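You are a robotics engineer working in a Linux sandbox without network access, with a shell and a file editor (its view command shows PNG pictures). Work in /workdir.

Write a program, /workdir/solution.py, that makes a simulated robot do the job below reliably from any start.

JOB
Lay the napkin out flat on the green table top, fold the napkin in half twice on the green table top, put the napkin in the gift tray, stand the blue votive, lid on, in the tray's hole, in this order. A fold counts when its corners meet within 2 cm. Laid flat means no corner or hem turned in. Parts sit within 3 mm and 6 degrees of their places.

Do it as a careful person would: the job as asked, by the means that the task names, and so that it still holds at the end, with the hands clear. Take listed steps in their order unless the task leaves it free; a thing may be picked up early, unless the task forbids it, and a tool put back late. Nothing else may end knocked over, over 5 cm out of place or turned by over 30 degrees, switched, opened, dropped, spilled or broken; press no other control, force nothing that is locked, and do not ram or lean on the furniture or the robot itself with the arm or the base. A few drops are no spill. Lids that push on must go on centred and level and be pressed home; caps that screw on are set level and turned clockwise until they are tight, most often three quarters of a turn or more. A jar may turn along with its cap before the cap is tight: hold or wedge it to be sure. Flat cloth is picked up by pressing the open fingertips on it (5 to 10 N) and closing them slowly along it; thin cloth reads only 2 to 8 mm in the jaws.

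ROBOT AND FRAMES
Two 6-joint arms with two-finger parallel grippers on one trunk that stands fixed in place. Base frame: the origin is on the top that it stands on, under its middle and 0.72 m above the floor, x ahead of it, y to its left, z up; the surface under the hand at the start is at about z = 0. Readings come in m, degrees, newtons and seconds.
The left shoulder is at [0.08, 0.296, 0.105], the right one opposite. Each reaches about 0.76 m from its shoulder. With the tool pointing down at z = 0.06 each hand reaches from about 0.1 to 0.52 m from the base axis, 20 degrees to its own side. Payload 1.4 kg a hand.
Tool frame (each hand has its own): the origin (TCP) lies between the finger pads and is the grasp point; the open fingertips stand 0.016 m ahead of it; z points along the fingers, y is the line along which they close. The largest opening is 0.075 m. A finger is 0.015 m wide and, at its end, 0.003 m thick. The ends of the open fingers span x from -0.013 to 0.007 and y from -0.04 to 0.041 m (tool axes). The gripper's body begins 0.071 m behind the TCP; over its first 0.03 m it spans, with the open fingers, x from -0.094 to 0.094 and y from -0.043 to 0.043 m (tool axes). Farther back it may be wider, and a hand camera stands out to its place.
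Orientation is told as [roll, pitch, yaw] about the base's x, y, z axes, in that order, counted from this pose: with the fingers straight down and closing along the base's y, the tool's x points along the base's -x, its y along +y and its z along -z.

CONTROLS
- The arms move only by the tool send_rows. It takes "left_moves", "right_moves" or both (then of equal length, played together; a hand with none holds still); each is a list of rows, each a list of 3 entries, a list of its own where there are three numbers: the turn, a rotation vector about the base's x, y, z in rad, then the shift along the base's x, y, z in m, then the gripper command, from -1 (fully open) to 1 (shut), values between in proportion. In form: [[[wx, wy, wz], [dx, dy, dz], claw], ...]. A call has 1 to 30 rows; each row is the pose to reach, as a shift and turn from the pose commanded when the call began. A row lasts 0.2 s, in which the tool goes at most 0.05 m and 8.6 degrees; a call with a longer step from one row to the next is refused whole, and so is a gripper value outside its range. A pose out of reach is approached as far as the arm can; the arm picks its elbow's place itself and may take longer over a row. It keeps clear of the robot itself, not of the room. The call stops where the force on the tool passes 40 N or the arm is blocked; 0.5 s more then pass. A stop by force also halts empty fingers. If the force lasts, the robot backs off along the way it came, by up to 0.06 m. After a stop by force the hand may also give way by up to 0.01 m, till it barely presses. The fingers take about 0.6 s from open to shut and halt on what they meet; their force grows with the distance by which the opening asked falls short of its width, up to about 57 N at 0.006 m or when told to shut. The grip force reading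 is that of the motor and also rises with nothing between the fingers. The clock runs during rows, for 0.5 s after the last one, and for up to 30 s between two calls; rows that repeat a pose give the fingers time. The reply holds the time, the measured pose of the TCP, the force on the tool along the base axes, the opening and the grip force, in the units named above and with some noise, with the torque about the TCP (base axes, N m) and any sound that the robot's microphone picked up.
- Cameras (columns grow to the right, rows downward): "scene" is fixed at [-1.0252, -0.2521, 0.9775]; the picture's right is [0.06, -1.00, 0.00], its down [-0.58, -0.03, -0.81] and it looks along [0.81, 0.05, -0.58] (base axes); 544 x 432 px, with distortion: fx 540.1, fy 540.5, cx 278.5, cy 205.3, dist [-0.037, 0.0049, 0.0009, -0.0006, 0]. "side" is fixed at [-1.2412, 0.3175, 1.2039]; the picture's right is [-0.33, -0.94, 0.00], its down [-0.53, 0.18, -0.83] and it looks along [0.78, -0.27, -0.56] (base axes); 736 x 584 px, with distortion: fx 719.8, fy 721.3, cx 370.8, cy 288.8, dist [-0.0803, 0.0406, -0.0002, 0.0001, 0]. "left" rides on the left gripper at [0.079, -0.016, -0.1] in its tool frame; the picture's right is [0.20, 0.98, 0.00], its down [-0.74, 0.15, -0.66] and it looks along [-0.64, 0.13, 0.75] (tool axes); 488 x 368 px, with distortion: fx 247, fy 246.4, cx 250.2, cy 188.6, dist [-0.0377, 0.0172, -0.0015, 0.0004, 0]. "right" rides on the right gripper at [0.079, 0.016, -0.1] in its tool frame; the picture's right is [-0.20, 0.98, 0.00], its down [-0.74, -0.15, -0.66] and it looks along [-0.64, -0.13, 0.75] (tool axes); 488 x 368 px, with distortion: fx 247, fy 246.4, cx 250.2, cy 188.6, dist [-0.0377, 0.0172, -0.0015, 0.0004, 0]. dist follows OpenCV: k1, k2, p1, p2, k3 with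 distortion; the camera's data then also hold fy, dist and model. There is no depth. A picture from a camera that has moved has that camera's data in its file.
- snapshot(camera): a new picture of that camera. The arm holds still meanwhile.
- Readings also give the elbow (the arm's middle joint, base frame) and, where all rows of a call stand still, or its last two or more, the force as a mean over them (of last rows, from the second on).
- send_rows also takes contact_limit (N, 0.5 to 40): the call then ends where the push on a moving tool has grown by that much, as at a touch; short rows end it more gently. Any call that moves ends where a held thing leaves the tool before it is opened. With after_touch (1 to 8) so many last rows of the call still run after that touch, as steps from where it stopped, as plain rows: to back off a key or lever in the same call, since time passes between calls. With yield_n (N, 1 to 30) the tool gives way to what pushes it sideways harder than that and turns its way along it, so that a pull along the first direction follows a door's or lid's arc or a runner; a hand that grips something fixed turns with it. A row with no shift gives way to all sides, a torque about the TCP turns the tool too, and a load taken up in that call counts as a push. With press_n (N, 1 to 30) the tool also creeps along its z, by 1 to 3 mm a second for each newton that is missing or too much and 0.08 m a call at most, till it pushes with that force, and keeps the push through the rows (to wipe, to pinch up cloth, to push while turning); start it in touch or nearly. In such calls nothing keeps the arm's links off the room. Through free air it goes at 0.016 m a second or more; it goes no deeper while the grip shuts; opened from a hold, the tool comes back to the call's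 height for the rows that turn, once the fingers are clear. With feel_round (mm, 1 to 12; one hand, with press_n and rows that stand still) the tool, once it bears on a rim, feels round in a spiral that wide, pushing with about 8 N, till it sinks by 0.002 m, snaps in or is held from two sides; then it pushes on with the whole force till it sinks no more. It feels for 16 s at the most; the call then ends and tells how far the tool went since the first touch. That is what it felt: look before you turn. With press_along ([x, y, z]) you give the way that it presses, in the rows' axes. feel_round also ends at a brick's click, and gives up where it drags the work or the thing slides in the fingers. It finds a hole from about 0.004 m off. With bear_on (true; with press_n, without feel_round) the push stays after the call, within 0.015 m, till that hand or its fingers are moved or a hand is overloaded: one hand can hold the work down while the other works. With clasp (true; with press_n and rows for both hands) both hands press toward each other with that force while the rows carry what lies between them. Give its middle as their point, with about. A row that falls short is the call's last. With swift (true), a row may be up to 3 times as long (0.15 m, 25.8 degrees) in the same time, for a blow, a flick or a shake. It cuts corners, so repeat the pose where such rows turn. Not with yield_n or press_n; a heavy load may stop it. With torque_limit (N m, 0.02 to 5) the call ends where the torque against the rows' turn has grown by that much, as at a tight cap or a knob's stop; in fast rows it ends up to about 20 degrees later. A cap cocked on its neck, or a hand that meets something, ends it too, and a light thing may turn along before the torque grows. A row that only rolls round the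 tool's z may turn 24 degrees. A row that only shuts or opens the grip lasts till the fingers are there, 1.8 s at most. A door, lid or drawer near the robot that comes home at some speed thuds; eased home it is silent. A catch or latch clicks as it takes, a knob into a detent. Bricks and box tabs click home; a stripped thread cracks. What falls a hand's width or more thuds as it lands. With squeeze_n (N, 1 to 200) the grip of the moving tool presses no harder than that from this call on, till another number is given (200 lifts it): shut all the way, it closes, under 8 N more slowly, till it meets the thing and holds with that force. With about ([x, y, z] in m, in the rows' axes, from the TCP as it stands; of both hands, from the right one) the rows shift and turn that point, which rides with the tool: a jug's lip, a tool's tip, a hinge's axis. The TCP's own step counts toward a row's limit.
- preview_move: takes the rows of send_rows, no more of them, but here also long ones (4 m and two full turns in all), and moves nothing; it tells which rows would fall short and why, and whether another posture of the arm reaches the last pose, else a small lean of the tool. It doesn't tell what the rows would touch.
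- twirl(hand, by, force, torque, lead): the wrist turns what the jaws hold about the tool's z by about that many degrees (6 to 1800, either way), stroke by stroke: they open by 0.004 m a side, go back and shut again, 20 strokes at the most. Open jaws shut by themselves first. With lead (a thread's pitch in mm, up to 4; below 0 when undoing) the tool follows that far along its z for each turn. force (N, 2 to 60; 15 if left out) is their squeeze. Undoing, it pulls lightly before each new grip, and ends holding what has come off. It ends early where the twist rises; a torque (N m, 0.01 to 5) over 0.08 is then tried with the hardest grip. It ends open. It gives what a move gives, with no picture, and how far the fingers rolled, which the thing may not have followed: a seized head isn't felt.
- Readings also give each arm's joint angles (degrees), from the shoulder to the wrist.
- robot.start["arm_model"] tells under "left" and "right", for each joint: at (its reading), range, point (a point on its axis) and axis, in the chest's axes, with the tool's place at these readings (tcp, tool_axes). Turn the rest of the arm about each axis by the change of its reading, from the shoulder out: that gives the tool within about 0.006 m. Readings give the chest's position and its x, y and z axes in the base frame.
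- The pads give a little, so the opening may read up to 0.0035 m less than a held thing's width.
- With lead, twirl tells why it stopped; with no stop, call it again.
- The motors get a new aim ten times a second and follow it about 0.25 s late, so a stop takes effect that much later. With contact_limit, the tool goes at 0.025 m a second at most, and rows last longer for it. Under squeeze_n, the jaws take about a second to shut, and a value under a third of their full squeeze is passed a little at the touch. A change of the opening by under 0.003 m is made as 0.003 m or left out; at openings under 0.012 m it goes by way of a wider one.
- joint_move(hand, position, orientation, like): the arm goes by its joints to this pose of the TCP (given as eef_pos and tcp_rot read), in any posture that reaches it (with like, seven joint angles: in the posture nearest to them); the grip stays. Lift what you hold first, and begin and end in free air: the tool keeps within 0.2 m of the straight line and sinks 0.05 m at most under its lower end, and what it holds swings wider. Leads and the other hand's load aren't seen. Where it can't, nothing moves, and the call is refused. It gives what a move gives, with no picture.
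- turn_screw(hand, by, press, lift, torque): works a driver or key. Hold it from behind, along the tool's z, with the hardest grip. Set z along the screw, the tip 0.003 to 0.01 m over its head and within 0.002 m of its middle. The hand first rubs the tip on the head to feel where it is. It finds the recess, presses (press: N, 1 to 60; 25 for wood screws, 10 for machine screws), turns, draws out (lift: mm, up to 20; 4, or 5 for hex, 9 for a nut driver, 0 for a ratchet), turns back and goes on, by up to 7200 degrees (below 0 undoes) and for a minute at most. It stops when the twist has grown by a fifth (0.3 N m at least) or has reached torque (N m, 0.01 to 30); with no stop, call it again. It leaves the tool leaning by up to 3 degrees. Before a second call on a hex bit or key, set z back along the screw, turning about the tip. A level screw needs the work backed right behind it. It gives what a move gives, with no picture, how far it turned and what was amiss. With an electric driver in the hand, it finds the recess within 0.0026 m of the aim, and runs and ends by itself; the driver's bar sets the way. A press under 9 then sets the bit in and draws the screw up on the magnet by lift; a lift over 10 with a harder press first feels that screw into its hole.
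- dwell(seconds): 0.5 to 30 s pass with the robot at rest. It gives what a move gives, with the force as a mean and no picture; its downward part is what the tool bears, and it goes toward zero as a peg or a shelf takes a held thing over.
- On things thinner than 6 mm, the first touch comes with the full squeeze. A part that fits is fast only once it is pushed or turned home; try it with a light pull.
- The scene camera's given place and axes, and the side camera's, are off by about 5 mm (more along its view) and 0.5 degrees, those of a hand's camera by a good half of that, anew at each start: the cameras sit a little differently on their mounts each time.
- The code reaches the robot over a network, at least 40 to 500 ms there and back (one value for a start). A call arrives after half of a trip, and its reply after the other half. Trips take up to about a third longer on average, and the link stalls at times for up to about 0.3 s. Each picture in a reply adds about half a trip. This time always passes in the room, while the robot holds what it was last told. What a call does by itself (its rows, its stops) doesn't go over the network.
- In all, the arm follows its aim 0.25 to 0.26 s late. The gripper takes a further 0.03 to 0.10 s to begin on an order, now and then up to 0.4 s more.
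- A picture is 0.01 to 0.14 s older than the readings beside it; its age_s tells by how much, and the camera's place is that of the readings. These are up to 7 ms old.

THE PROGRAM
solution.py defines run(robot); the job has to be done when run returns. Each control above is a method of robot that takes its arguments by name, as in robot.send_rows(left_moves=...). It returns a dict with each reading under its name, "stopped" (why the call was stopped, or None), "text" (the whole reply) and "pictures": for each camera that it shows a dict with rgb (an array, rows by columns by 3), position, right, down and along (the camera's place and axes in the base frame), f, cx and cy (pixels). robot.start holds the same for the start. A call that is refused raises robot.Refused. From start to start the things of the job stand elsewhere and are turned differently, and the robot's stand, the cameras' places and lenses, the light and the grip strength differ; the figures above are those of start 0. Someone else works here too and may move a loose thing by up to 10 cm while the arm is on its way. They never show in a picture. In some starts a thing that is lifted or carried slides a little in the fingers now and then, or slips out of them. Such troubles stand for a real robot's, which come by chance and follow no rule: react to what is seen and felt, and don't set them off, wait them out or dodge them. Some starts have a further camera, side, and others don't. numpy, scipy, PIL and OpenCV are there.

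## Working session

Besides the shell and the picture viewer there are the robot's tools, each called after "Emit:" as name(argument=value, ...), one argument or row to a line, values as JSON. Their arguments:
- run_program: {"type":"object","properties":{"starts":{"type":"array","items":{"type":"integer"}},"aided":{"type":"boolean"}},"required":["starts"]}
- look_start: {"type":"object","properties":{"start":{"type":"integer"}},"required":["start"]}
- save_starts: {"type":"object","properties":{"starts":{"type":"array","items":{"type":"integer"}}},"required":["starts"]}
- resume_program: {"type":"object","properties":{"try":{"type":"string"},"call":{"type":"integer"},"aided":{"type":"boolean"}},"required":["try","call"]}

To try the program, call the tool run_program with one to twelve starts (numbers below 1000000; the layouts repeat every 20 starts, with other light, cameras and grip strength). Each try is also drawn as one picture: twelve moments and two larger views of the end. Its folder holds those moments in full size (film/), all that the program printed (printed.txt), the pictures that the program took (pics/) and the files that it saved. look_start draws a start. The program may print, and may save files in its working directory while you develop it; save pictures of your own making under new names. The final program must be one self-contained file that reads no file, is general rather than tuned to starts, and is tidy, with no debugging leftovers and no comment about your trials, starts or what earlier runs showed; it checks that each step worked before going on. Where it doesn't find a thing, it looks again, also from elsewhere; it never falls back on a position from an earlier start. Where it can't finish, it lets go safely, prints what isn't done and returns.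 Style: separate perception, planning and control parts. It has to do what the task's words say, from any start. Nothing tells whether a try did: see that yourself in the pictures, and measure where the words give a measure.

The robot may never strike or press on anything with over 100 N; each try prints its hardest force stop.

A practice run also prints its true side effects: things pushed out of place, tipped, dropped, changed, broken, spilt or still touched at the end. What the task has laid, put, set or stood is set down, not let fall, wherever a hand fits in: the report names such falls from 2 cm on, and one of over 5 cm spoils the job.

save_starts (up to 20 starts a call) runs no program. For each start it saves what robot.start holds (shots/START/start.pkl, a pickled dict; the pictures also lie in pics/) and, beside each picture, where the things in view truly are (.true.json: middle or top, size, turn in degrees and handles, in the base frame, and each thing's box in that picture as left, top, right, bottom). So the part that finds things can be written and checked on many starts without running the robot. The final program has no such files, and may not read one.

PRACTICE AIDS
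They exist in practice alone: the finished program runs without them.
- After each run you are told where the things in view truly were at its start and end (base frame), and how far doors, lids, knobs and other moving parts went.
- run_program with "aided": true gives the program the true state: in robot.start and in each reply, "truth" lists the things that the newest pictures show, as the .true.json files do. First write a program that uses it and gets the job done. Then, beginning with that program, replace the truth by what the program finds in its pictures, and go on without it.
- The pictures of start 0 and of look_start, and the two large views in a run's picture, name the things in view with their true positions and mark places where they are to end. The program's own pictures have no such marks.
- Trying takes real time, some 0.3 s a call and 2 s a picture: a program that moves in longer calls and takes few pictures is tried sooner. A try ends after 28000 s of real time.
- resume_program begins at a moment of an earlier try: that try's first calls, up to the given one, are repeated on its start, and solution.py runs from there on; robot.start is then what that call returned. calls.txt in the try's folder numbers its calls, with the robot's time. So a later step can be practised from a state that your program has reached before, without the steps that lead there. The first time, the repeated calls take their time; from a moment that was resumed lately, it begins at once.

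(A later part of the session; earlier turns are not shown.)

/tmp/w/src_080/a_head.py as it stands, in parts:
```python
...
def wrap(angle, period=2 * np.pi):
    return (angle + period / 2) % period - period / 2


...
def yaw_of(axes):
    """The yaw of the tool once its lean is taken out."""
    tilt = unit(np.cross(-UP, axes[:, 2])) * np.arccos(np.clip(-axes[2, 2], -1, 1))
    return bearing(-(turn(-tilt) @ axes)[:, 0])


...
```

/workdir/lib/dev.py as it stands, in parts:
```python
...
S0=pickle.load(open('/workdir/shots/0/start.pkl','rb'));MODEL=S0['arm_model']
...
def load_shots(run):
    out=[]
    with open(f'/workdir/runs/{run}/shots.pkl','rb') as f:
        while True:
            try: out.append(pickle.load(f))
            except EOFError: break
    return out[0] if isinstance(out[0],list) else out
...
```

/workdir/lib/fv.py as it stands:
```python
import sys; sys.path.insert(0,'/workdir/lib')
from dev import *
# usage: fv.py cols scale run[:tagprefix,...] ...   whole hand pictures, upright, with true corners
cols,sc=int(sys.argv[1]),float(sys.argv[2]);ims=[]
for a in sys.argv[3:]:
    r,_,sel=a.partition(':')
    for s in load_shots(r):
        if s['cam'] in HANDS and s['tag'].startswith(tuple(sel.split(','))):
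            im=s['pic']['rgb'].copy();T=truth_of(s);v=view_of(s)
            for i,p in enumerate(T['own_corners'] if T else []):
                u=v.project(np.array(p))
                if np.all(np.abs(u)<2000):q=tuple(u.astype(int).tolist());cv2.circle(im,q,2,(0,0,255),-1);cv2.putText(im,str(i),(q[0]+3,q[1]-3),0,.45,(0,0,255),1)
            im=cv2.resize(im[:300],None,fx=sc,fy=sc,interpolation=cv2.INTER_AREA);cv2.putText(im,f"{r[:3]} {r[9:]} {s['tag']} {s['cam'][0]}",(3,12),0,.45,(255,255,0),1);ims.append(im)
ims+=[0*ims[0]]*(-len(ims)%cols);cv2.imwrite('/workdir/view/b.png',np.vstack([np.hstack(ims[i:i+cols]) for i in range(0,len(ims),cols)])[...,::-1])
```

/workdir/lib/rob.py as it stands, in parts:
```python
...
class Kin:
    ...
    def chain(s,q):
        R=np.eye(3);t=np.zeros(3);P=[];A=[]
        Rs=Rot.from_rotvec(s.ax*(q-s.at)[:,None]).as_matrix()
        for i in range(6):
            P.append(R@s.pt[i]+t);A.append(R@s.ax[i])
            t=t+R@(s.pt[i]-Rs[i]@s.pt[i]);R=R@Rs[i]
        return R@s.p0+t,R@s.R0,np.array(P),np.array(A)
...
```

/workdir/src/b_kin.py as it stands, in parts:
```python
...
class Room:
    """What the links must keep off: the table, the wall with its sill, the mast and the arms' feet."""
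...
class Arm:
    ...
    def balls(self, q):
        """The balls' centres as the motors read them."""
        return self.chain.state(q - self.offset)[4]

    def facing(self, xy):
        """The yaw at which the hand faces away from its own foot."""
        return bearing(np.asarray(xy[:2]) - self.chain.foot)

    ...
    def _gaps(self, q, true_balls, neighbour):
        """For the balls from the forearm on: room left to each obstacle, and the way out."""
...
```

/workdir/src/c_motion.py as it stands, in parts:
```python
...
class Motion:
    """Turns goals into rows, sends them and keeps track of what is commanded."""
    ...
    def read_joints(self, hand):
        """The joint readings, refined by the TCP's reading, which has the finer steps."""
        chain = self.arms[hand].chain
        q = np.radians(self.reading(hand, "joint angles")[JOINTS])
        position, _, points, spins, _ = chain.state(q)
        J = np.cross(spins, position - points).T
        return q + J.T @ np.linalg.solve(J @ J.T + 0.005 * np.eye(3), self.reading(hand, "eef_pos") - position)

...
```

View /workdir/view/b.png

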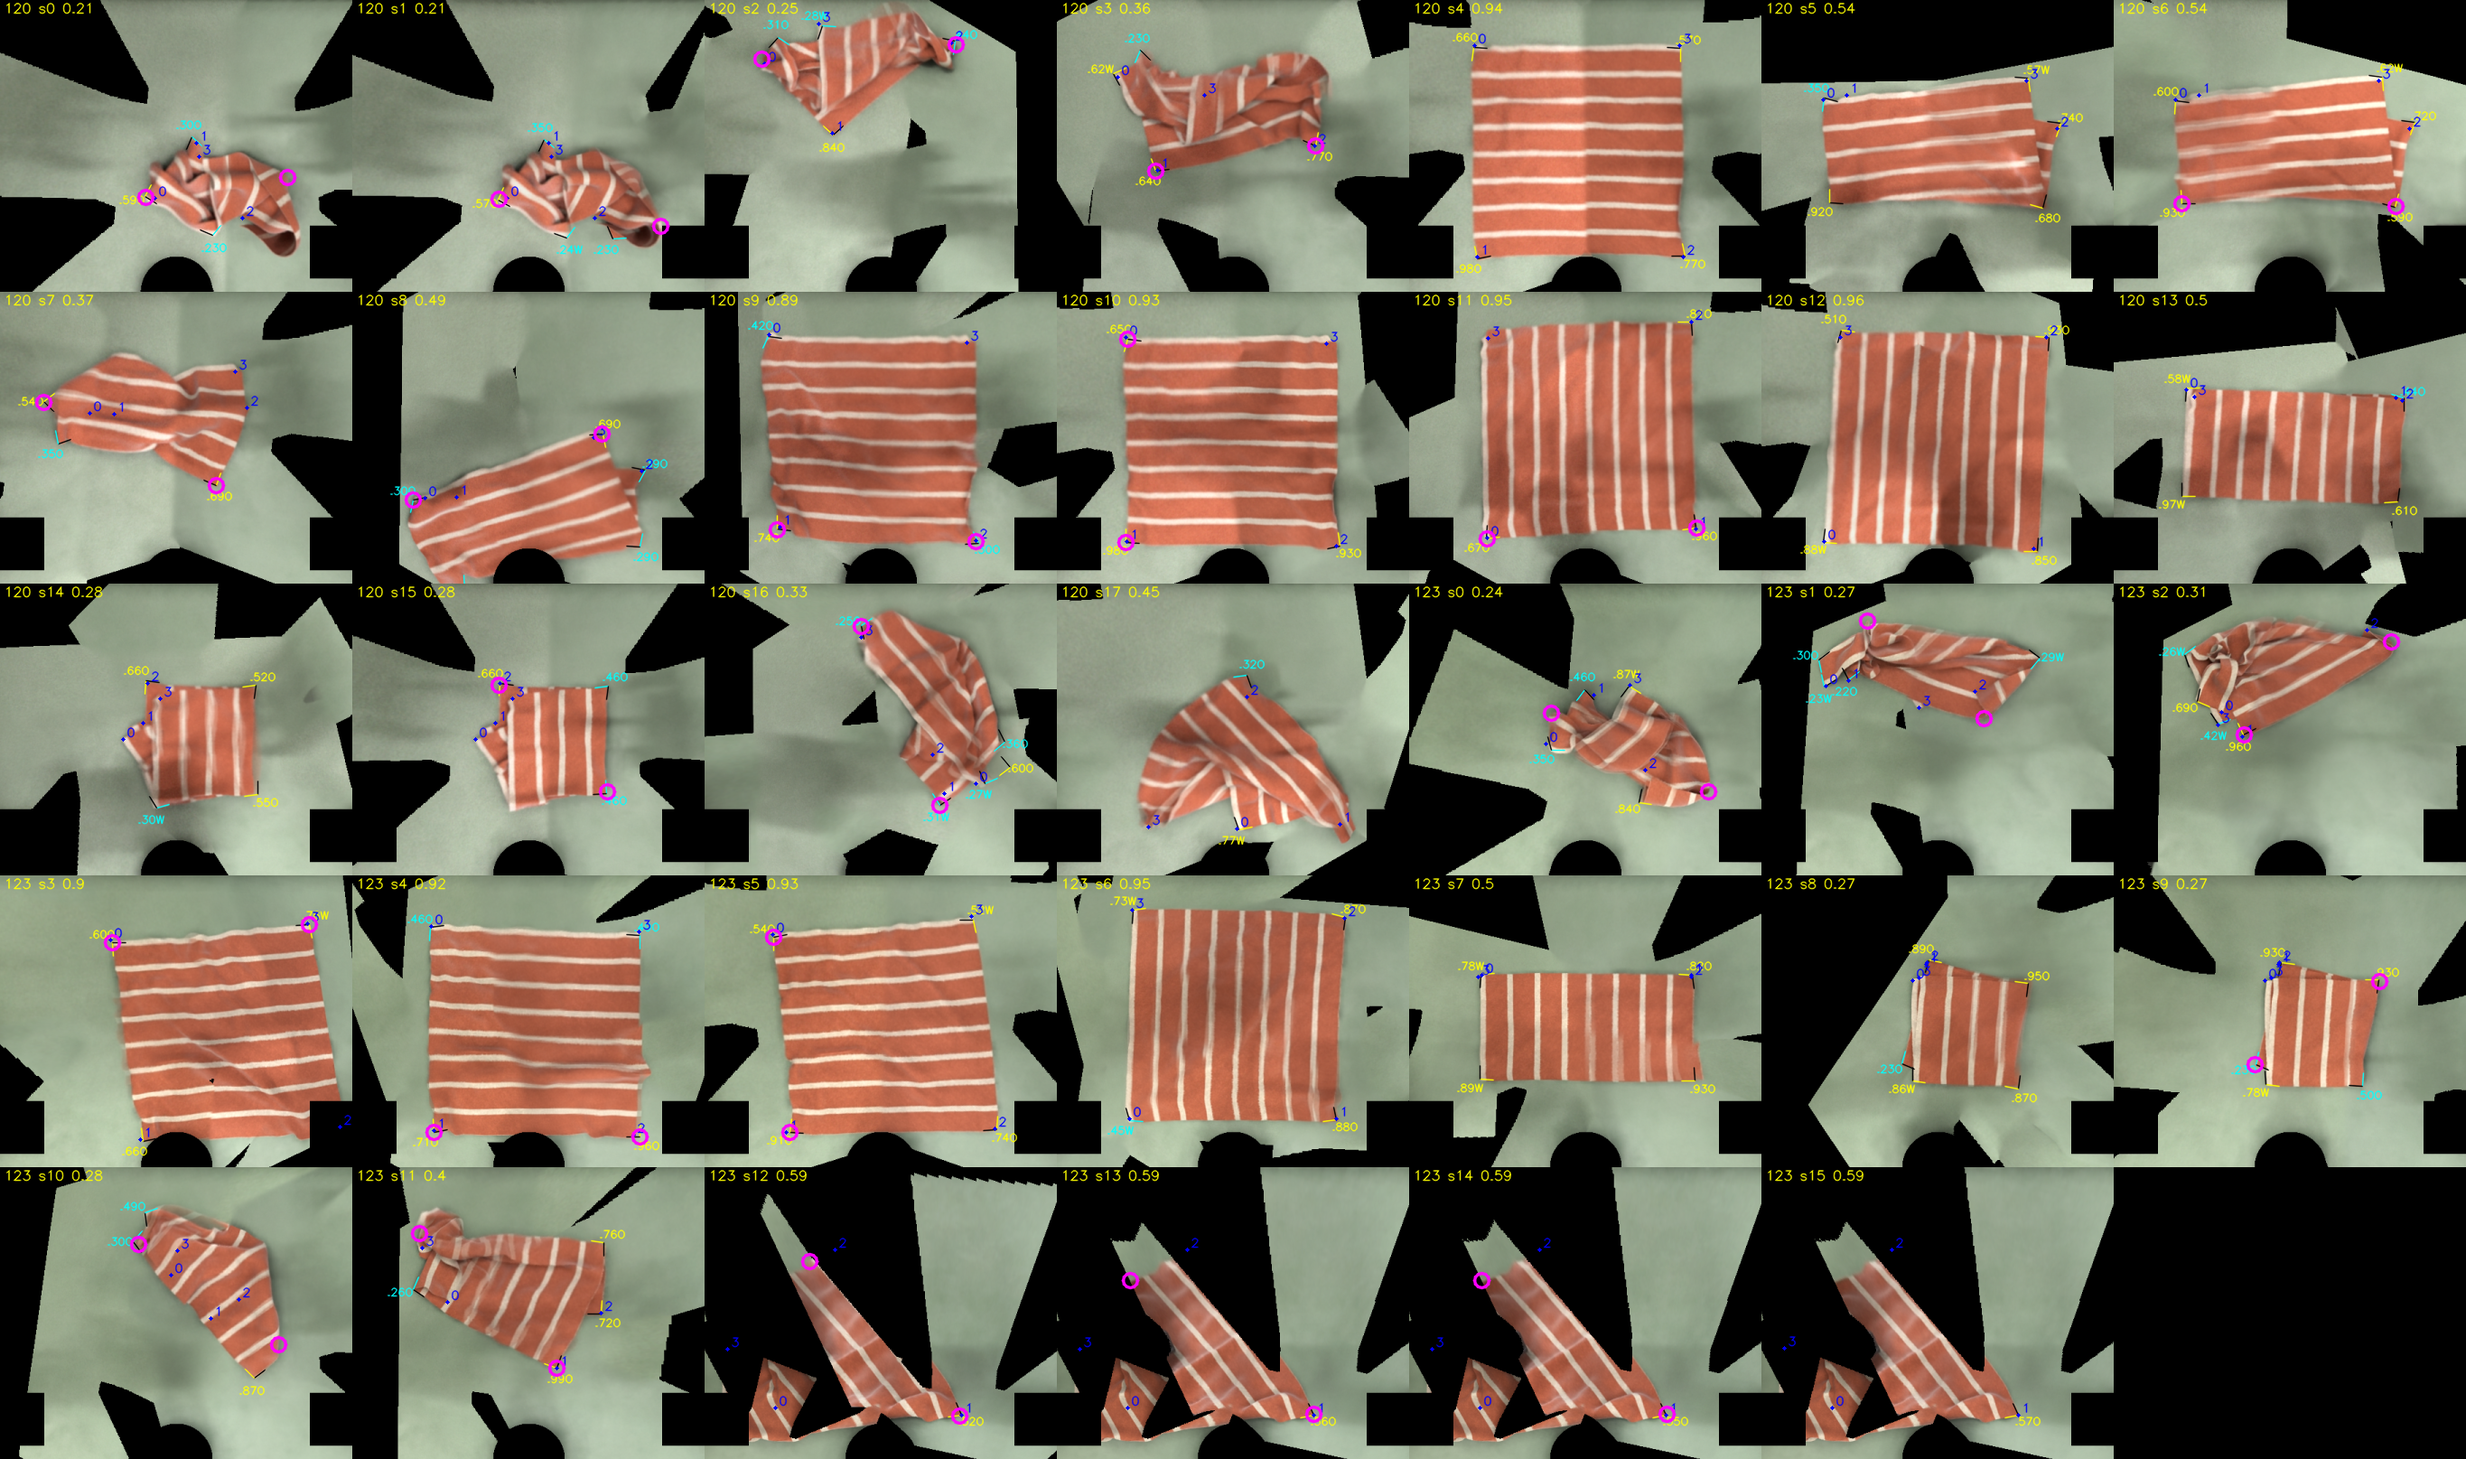

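```bash
cd /workdir; cat lib/tp.py | head -20; python lib/tp.py 4 2 081_start123:s7 081_start123:s8 081_start121:s4 081_start121:s5
```

```text
import sys; sys.path.insert(0,'/workdir/lib')
from cview import *
# usage: tp.py cols scale run:tag ...  top views of every picture with the fused outline
cols,sc=int(sys.argv[1]),float(sys.argv[2]);ims=[]
for a in sys.argv[3:]:
    r,_,tag=a.partition(':');S=[s for s in load_shots(r) if s['tag']==tag and s['cam']!='scene']
    M=ClothMap([.2,0],.4,FE.open_table)
    for s in S:M.add(view_of(s))
    q=M.quadrangle();c=q.mean(0);hx,hy=np.ptp(q,axis=0)/2+.025;T=truth_of(S[-1]);print(a,(1000*q).round().astype(int).tolist(),T and (1000*np.array(T['centre'])).round())
    for cv,s in zip(M.views,S):
        im=draw_cloth(cv,T=truth_of(s),sc=sc);N=im.shape[0]
        px=lambda p:(int(N-1-(p[1]-cv.origin[1])*1000*sc),int(N-1-(p[0]-cv.origin[0])*1000*sc))
        for i in range(4):cv2.line(im,px(q[i-1]),px(q[i]),(255,255,0),1)
        a_,b_=px(c+[hx,hy]),px(c-[hx,hy]);im=np.ascontiguousarray(im[a_[1]:b_[1],a_[0]:b_[0]])
        cv2.putText(im,f"{r[:3]} {r[9:]} {tag} {s['cam'][0]} {(1000*cv.view.place).round().astype(int)}",(3,12),0,.45,(255,255,0),1);ims.append(im)
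h,w=np.max([i.shape[:2] for i in ims],0);ims=[np.pad(i,((0,h-i.shape[0]),(0,w-i.shape[1]),(0,0))) for i in ims]
ims+=[0*ims[0]]*(-len(ims)%cols);cv2.imwrite('/workdir/view/b.png',np.vstack([np.hstack(ims[i:i+cols]) for i in range(0,len(ims),cols)])[...,::-1])
081_start123:s7 [[129, -156], [284, -159], [286, 154], [130, 155]] [210.   0.   2.]
081_start123:s8 [[120, -106], [269, -132], [305, 22], [126, 56]] [208. -39.   4.]
081_start121:s4 [[113, -162], [268, -179], [300, 141], [137, 150]] [202.  -9.   3.]
081_start121:s5 [[116, -136], [273, -123], [274, 41], [91, 19]] [186. -50.   5.]
```

View /workdir/view/b.png

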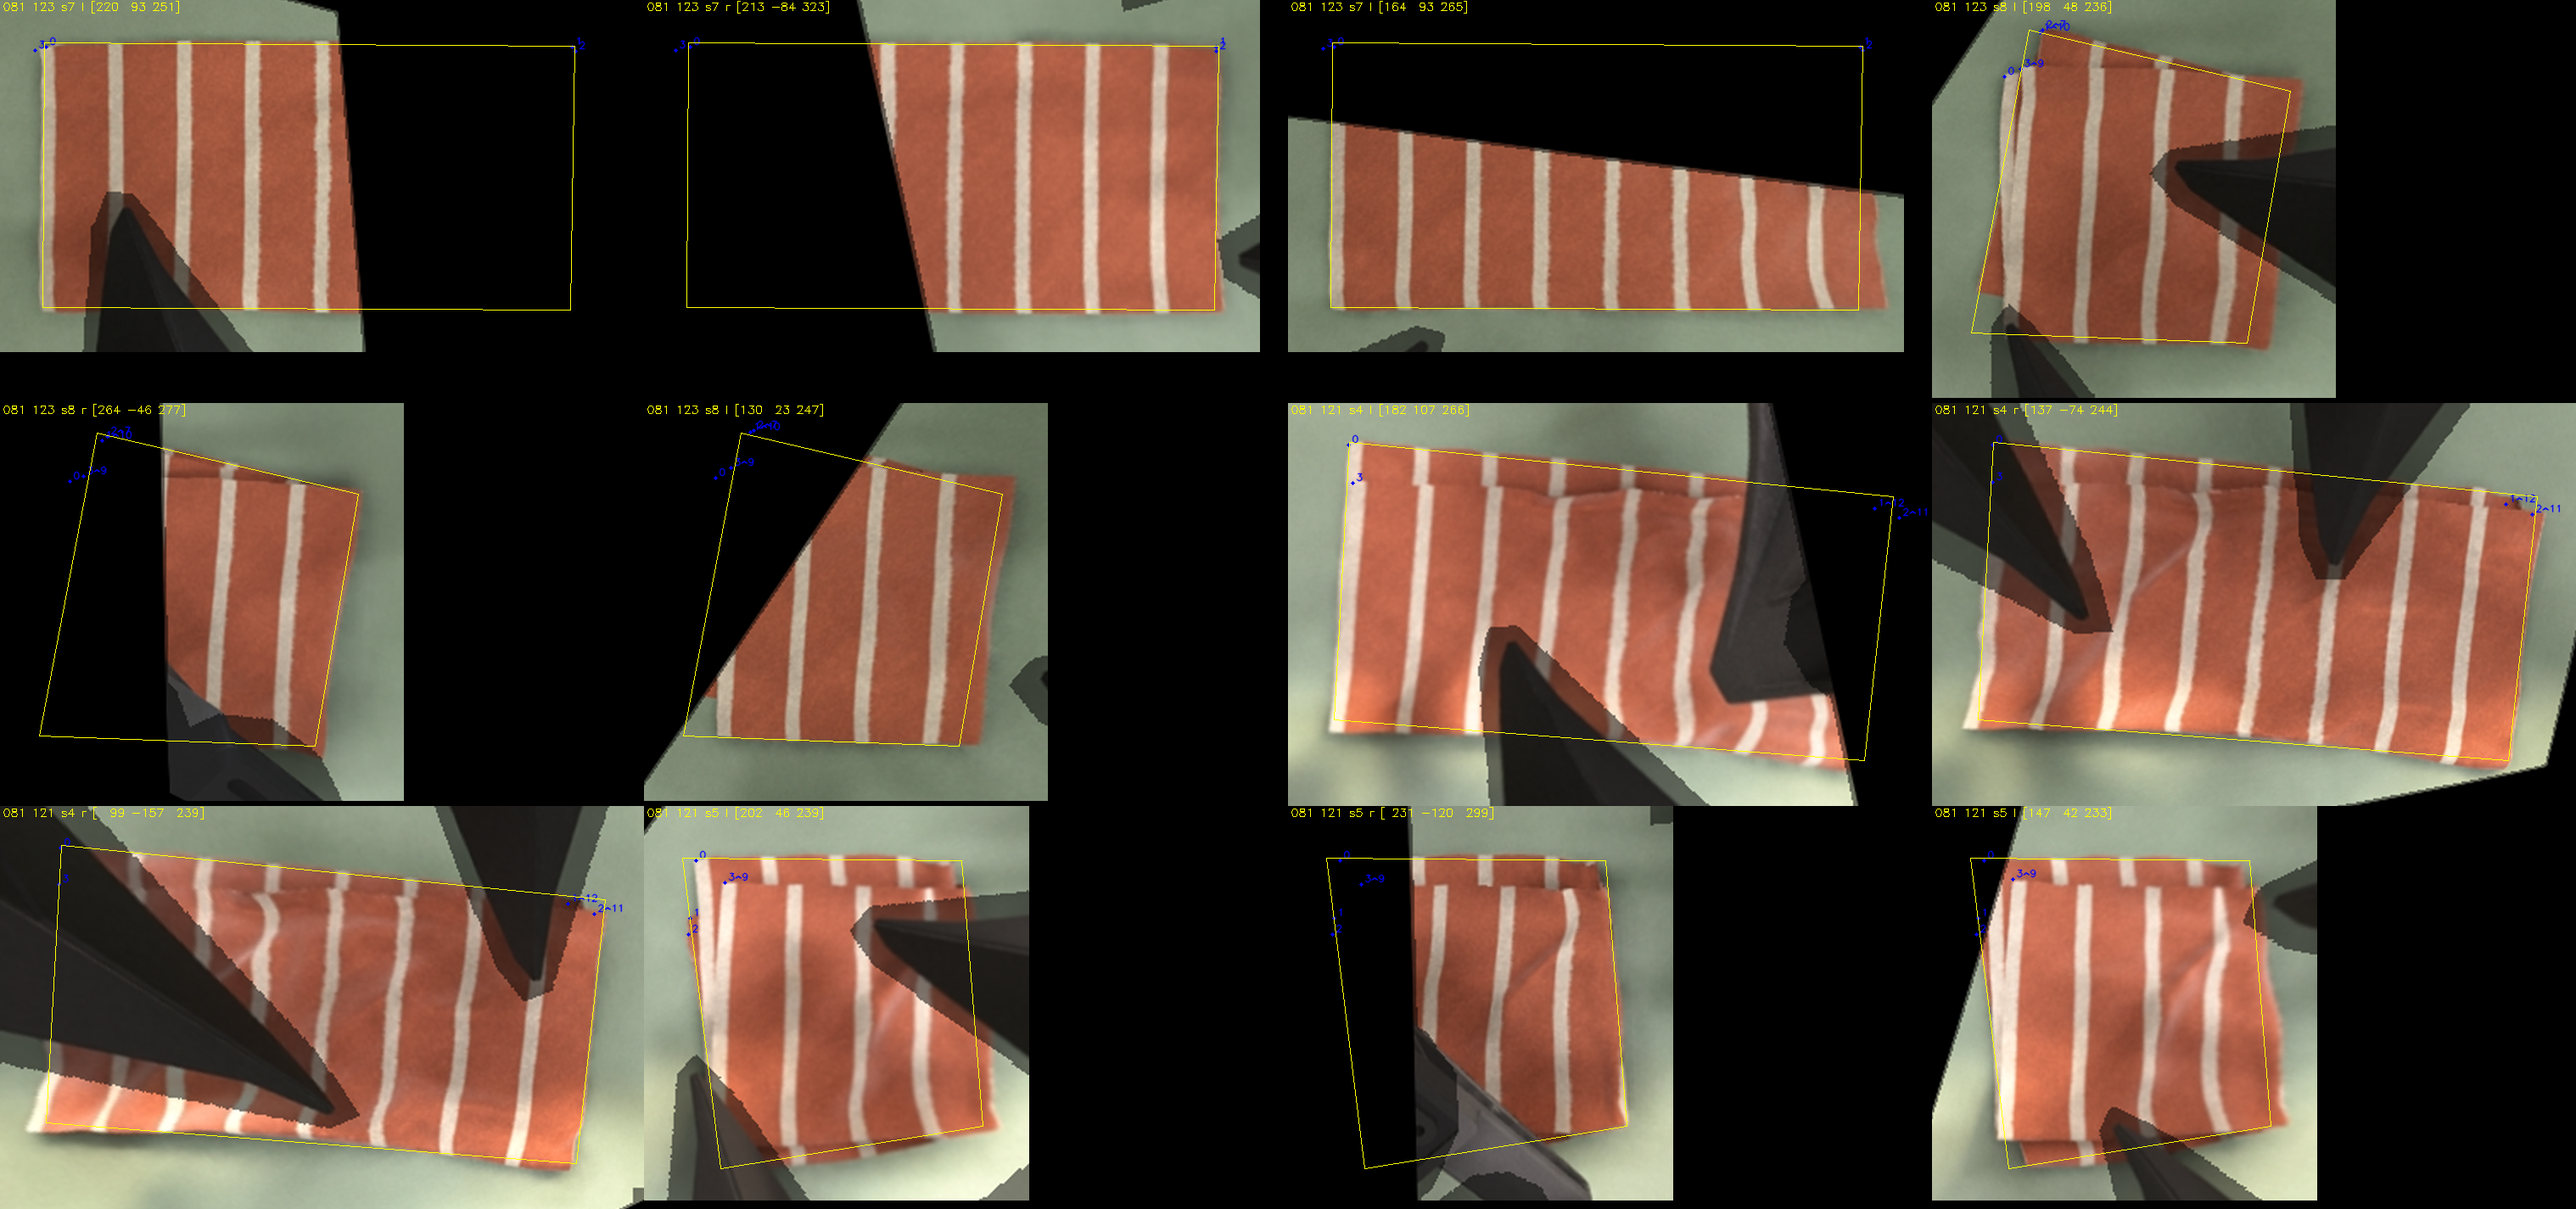

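```bash
cd /workdir; for s in 121 122 123 124; do grep -m1 -B3 -A1 "robot's body.*\|fell short" runs/081_start$s/log.txt | cut -c1-330 | tail -4; done; cat > /tmp/w/stuck.py <<'E'
import sys;sys.path.insert(0,'/workdir/lib')
from dev import *
for s in (121,122,123,124):
    S=load_shots(f'081_start{s}');st=S[-1]['state']
    class Rb: start=dict(st,**{'chest position':S0['chest position']})
    m=Motion(Rb,MODEL);room=Room(.448,[a.chain.foot for a in m.arms.values()])
    for h,a in m.arms.items():
        a.room=room;q=m.read_joints(h);p,ax=a.tip(q)
        if p[2]>.03:continue
        g,_=a._gaps(q,a.balls(q),None);i=np.argsort(g[:,2:],axis=None)[:4];i=np.unravel_index(i,g[:,2:].shape)
        print(s,h,p,'z',ax[:,2],'yaw rel %.0f'%np.degrees(wrap(yaw_of(ax)-a.facing(p))),np.degrees(q).round(),[(int(b),int(o),round(g[b,o+2]*1000)) for b,o in zip(*i)])
E
python /tmp/w/stuck.py
```

```text
   stretch True [-35, 200, -6] [1.1, -0.6, -1.6] [-0.2, -0.3, -1.4]
   hang [[219, -66, 336], [265, -37, 90], [171, 103, 136], [216, 135, 319]] gap 209 0.002 0.002
   ! send_rows 310.3  ["left hand out of reach, approached as far as the arm can: row 1 (row 1: the arm would meet the robot's body; short by 0.022 m and 0.0 degrees)"]
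   ! send_rows 311.6  ["left hand out of reach, approached as far as the arm can: row 1 (row 1: the arm would meet the robot's body; short by 0.038 m and 0.0 degrees)"]
   stretch False [-27, 230, -3] [0.9, -3.4, 2.0] [-0.6, 3.2, 1.5]
   hang [[170, 157, 310], [220, -71, 320], [276, -99, 58], [263, 176, 115]] gap 225 0.0019 0.0019
   ! send_rows 73.3  ["left hand out of reach, approached as far as the arm can: row 1 (row 1: the arm would meet the robot's body; short by 0.027 m and 0.0 degrees)"]
   ! send_rows 74.7  ["left hand out of reach, approached as far as the arm can: row 1 (row 1: the arm would meet the robot's body; short by 0.045 m and 0.0 degrees)"]
   stretch False [5, 242, -2] [1.0, -0.9, -1.0] [-1.2, 1.8, -0.6]
   hang [[204, 142, 226], [219, -84, 311], [228, 46, 95], [280, 174, 245]] gap 238 0.0029 0.0016
   ! send_rows 415.6  ["left hand out of reach, approached as far as the arm can: row 1 (row 1: the arm would meet the robot's body; short by 0.03 m and 0.0 degrees)"]
   ! send_rows 417.1  ["left hand out of reach, approached as far as the arm can: row 1 (row 1: the arm would meet the robot's body; short by 0.03 m and 0.0 degrees)"]
   stretch True [44, 219, 0] [0.0, -1.5, 1.1] [0.0, 1.6, -0.3]
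   hang [[289, 24, 89], [251, 68, 312], [159, -137, 334], [238, -193, 147]] gap 224 0.0018 0.0018
   ! send_rows 77.8  ["right hand out of reach, approached as far as the arm can: row 1 (row 1: the arm would meet the robot's body; short by 0.017 m and 0.0 degrees)"]
   ! send_rows 79.2  ["right hand out of reach, approached as far as the arm can: row 1 (row 1: the arm would meet the robot's body; short by 0.043 m and 0.0 degrees)"]
121 left [0.062 0.165 0.022] z [-0.442  0.346 -0.828] yaw rel 49 [ 64.  13. 127.  71.  76.  19.] [(12, 4, 16), (12, 5, 20), (5, 2, 33), (12, 2, 46)]
122 left [0.061 0.174 0.011] z [-0.311  0.268 -0.912] yaw rel 43 [ 68.   4. 134.  65.  79.  19.] [(12, 4, 1), (12, 2, 16), (12, 5, 21), (5, 2, 22)]
123 left [0.057 0.159 0.004] z [-0.488  0.146 -0.86 ] yaw rel 67 [ 57.   7. 136.  61.  71.  29.] [(12, 4, 24), (5, 2, 27), (7, 2, 34), (12, 2, 35)]
124 right [ 0.055 -0.166  0.015] z [-0.323 -0.316 -0.892] yaw rel -48 [ 70.   7. 130.  67.  79.  23.] [(12, 4, 15), (12, 5, 28), (6, 3, 31), (12, 3, 35)]
```

```bash
cd /workdir; grep -h -B1 -A1 "held thing\|row 4" runs/081_start12[03]/log.txt | cut -c1-250; cat src/f_colour.py | sed -n 1,75p; cat lib/brief.py
```

```text
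   pinch r t151 #72 [210, -124] lean -7 yaw 91 tip [207, -138, 4] 0.0015 OK
   ! send_rows 157.5  ["right hand out of reach, approached as far as the arm can: row 4 (row 4: the arm would meet the robot's body; short by 0.006 m and 1.0 degrees)"]
 fold done True t159 #76
--
   pinch r t191 #93 [145, -133] lean 0 yaw -13 tip [144, -127, 5] 0.0067 OK
   ! send_rows 192.6 stopped in row 3 (right hand): the held thing left the tool; the commanded pose is now the measured one []
   go: stopped in row 3 (right hand): the held thing left the tool; {'l': [153, 123, 95], 'r': [159, -122, 98]}
   through failed 0.0023 0.0 [153, 123, 95] [159, -122, 98]
--
   pinch r t272 #119 [260, 1] lean -4 yaw -0 tip [259, -1, 2] 0.0023 OK
   ! send_rows 282.2 stopped in row 10 (left hand): the held thing left the tool; the commanded pose is now the measured one []
   pinch l t282 #123 [145, 2] lean 0 yaw 180 tip [149, 4, 5] 0.0022 OK
class Colours:
    """A picture's colours, told by how they differ from the table's, which takes out the camera's cast."""

    def __init__(self, view, tint=None):
        smooth = cv2.GaussianBlur(view.rgb.astype(np.float32), (0, 0), 0.9)
        log = np.log(smooth + 6.0)
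        chroma = np.dstack([log[..., 0] - log[..., 1], log[..., 2] - log[..., 1]])
        self.light, self.brightest = smooth[..., 1], smooth.max(2)
        sample = chroma[view.free & (self.light > 45) & (self.brightest < 245)][::7]
        self.tint = self._table_tint(sample, tint)
        self.red, self.blue = np.moveaxis(chroma - self.tint, 2, 0)
        self.off_table = np.hypot(self.red, 0.6 * self.blue)
        self.orange = (self.red > 0.5) & (self.blue > -0.45 * self.red)
        self.table = (cv2.GaussianBlur(self.off_table, (0, 0), 0.8) < 0.085) & (self.light > 25)

    @staticmethod
    def _table_tint(sample, expected):
        """The greenest of the frequent colours, near the expected one where that is given."""
        counts, a, b = np.histogram2d(*sample.T, bins=60, range=[[-0.7, 0.2]] * 2)
        cells = np.dstack(np.meshgrid(a[:-1], b[:-1], indexing="ij")) + 0.0075
        counts = ndimage.gaussian_filter(counts, 1.2)
        peaks = (counts == ndimage.maximum_filter(counts, 5)) & (counts > max(0.06 * counts.max(), 8))
        if expected is not None:
            peaks &= np.linalg.norm(cells - expected, axis=2) < 0.11
            if not peaks.any():
                return expected
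        tint = cells[peaks][np.argmin(cells[peaks] @ [1.0, 0.5])]
        for _ in range(3):
            tint = sample[np.linalg.norm(sample - tint, axis=1) < 0.05].mean(0)
        return tint.astype(np.float32)


def sample_at(image, pixels):
    return ndimage.map_coordinates(image, np.moveaxis(pixels, -1, 0)[::-1], order=1, mode="nearest")


def largest_part(mask):
    labels, count = ndimage.label(mask)
    return labels == 1 + np.argmax(np.bincount(labels.ravel(), minlength=2)[1:]) if count else mask


def half_way(profiles, steps):
    """Where each profile crosses the level half way between its two ends."""
    first, last = profiles[:, :3].mean(1, keepdims=True), profiles[:, -3:].mean(1, keepdims=True)
    share = np.clip(((profiles - first) / (last - first + 1e-9) - 0.5) * 2.5 + 0.5, 0, 1)
    return steps[-1] + (steps[1] - steps[0]) * (0.5 - share.sum(1))


def table_borders(view, colours):
    """Straight pieces of the table's outline, as pairs of rays in the camera's axes and a length
    in pixels. Seen from above, the table lies to the left of each."""
    mask = cv2.morphologyEx(colours.table.astype(np.uint8), cv2.MORPH_OPEN, np.ones((5, 5), np.uint8))
    usable = ndimage.binary_erosion(view.free, iterations=5)
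    steps, found = np.arange(-5, 5.1, 0.5), []
    for contour in cv2.findContours(mask, cv2.RETR_EXTERNAL, cv2.CHAIN_APPROX_NONE)[0]:
        if len(contour) < 120:
            continue
        pixels = contour[:, 0].astype(float)
        flat = (view.rays(pixels) @ view.axes.T)[:, :2] * view.lens[0, 0]
        vertices = cv2.approxPolyDP(flat.astype(np.float32), 3.0, True)[:, 0]
        index = np.sort([np.argmin(np.abs(flat - v).sum(1)) for v in vertices])
        for a, b in zip(index, np.r_[index[1:], index[0] + len(pixels)]):
            piece = pixels[np.arange(a + 4, b - 3) % len(pixels)]
            piece = piece[usable[piece[:, 1].astype(int), piece[:, 0].astype(int)]]
            if len(piece) < 35:
                continue
            along = unit(piece[-1] - piece[0])
            outward = np.array([-along[1], along[0]])
            profiles = sample_at(colours.off_table, piece[:, None] + steps[:, None] * outward)
            points = (view.rays(piece + half_way(profiles, steps)[:, None] * outward) @ view.axes.T)[:, :2]
            line = cv2.fitLine(points.astype(np.float32) * view.lens[0, 0], cv2.DIST_L1, 0, 0.01, 0.01)[:, 0]
            direction, middle = line[:2] * np.sign(line[:2] @ along), line[2:] / view.lens[0, 0]
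            aside = (points - middle) @ [-direction[1], direction[0]] * view.lens[0, 0]
            if np.median(np.abs(aside)) < 0.5:
                ends = middle + np.percentile((points - middle) @ direction, [12, 88])[:, None] * direction
import sys,glob,re
"""brief.py RUN[_startN] [keep...]: one line per round; stops at a stuck hand"""
for d in sorted(glob.glob(f'/workdir/runs/{sys.argv[1]}*')):
    print('\n==',d[-8:],end='');keep=sys.argv[2:];stuck=0
    for l in open(d+'/log.txt'):
        l=l.rstrip();w=l.split()
        if 'row 1 (row 1' in l:
            stuck+=1
            if stuck>5:print(' STUCK',end='');break
            continue
        if any(k in l for k in keep):print('\n     ',l.strip()[:170],end='')
        elif l.startswith('SURVEY'):print('\n',w[1],w[2],w[7],re.search(r'\[.*?\] \S+',l).group(0).replace(',',''),end=' | ')
        elif l.startswith('SPREAD'):print(w[1],'pr',w[3],'w',w[5],'tr',w[7],'c',w[9],end=' ')
        elif l.startswith(('    true','   hang','   stretch','   pinch','   go:','  File','    ','Traceback',' spread FAILED','FOLD')) or not l:pass
        elif l.startswith('   EMPTY'):print('E'+w[1][0],end=' ')
        elif l.startswith('DONE'):print(re.sub(r' \[\[.*','',l),end=' ')
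        elif l.startswith('   !'):print('!'+(re.search(r'\(row \d+: (.*?)(;|\()',l) or re.search(r'hand\): (.{0,48})()',l) or re.search(r'(.{0,70})()',l)).group(1).replace('the arm would meet the ',''),end=' ')
        else:print(l.strip()[:70],end='; ')
print()
```

```bash
cd /workdir; python lib/fv.py 3 1.3 081_start120:empty 081_start125:empty 081_start121:empty
```

```text
(no output)
```

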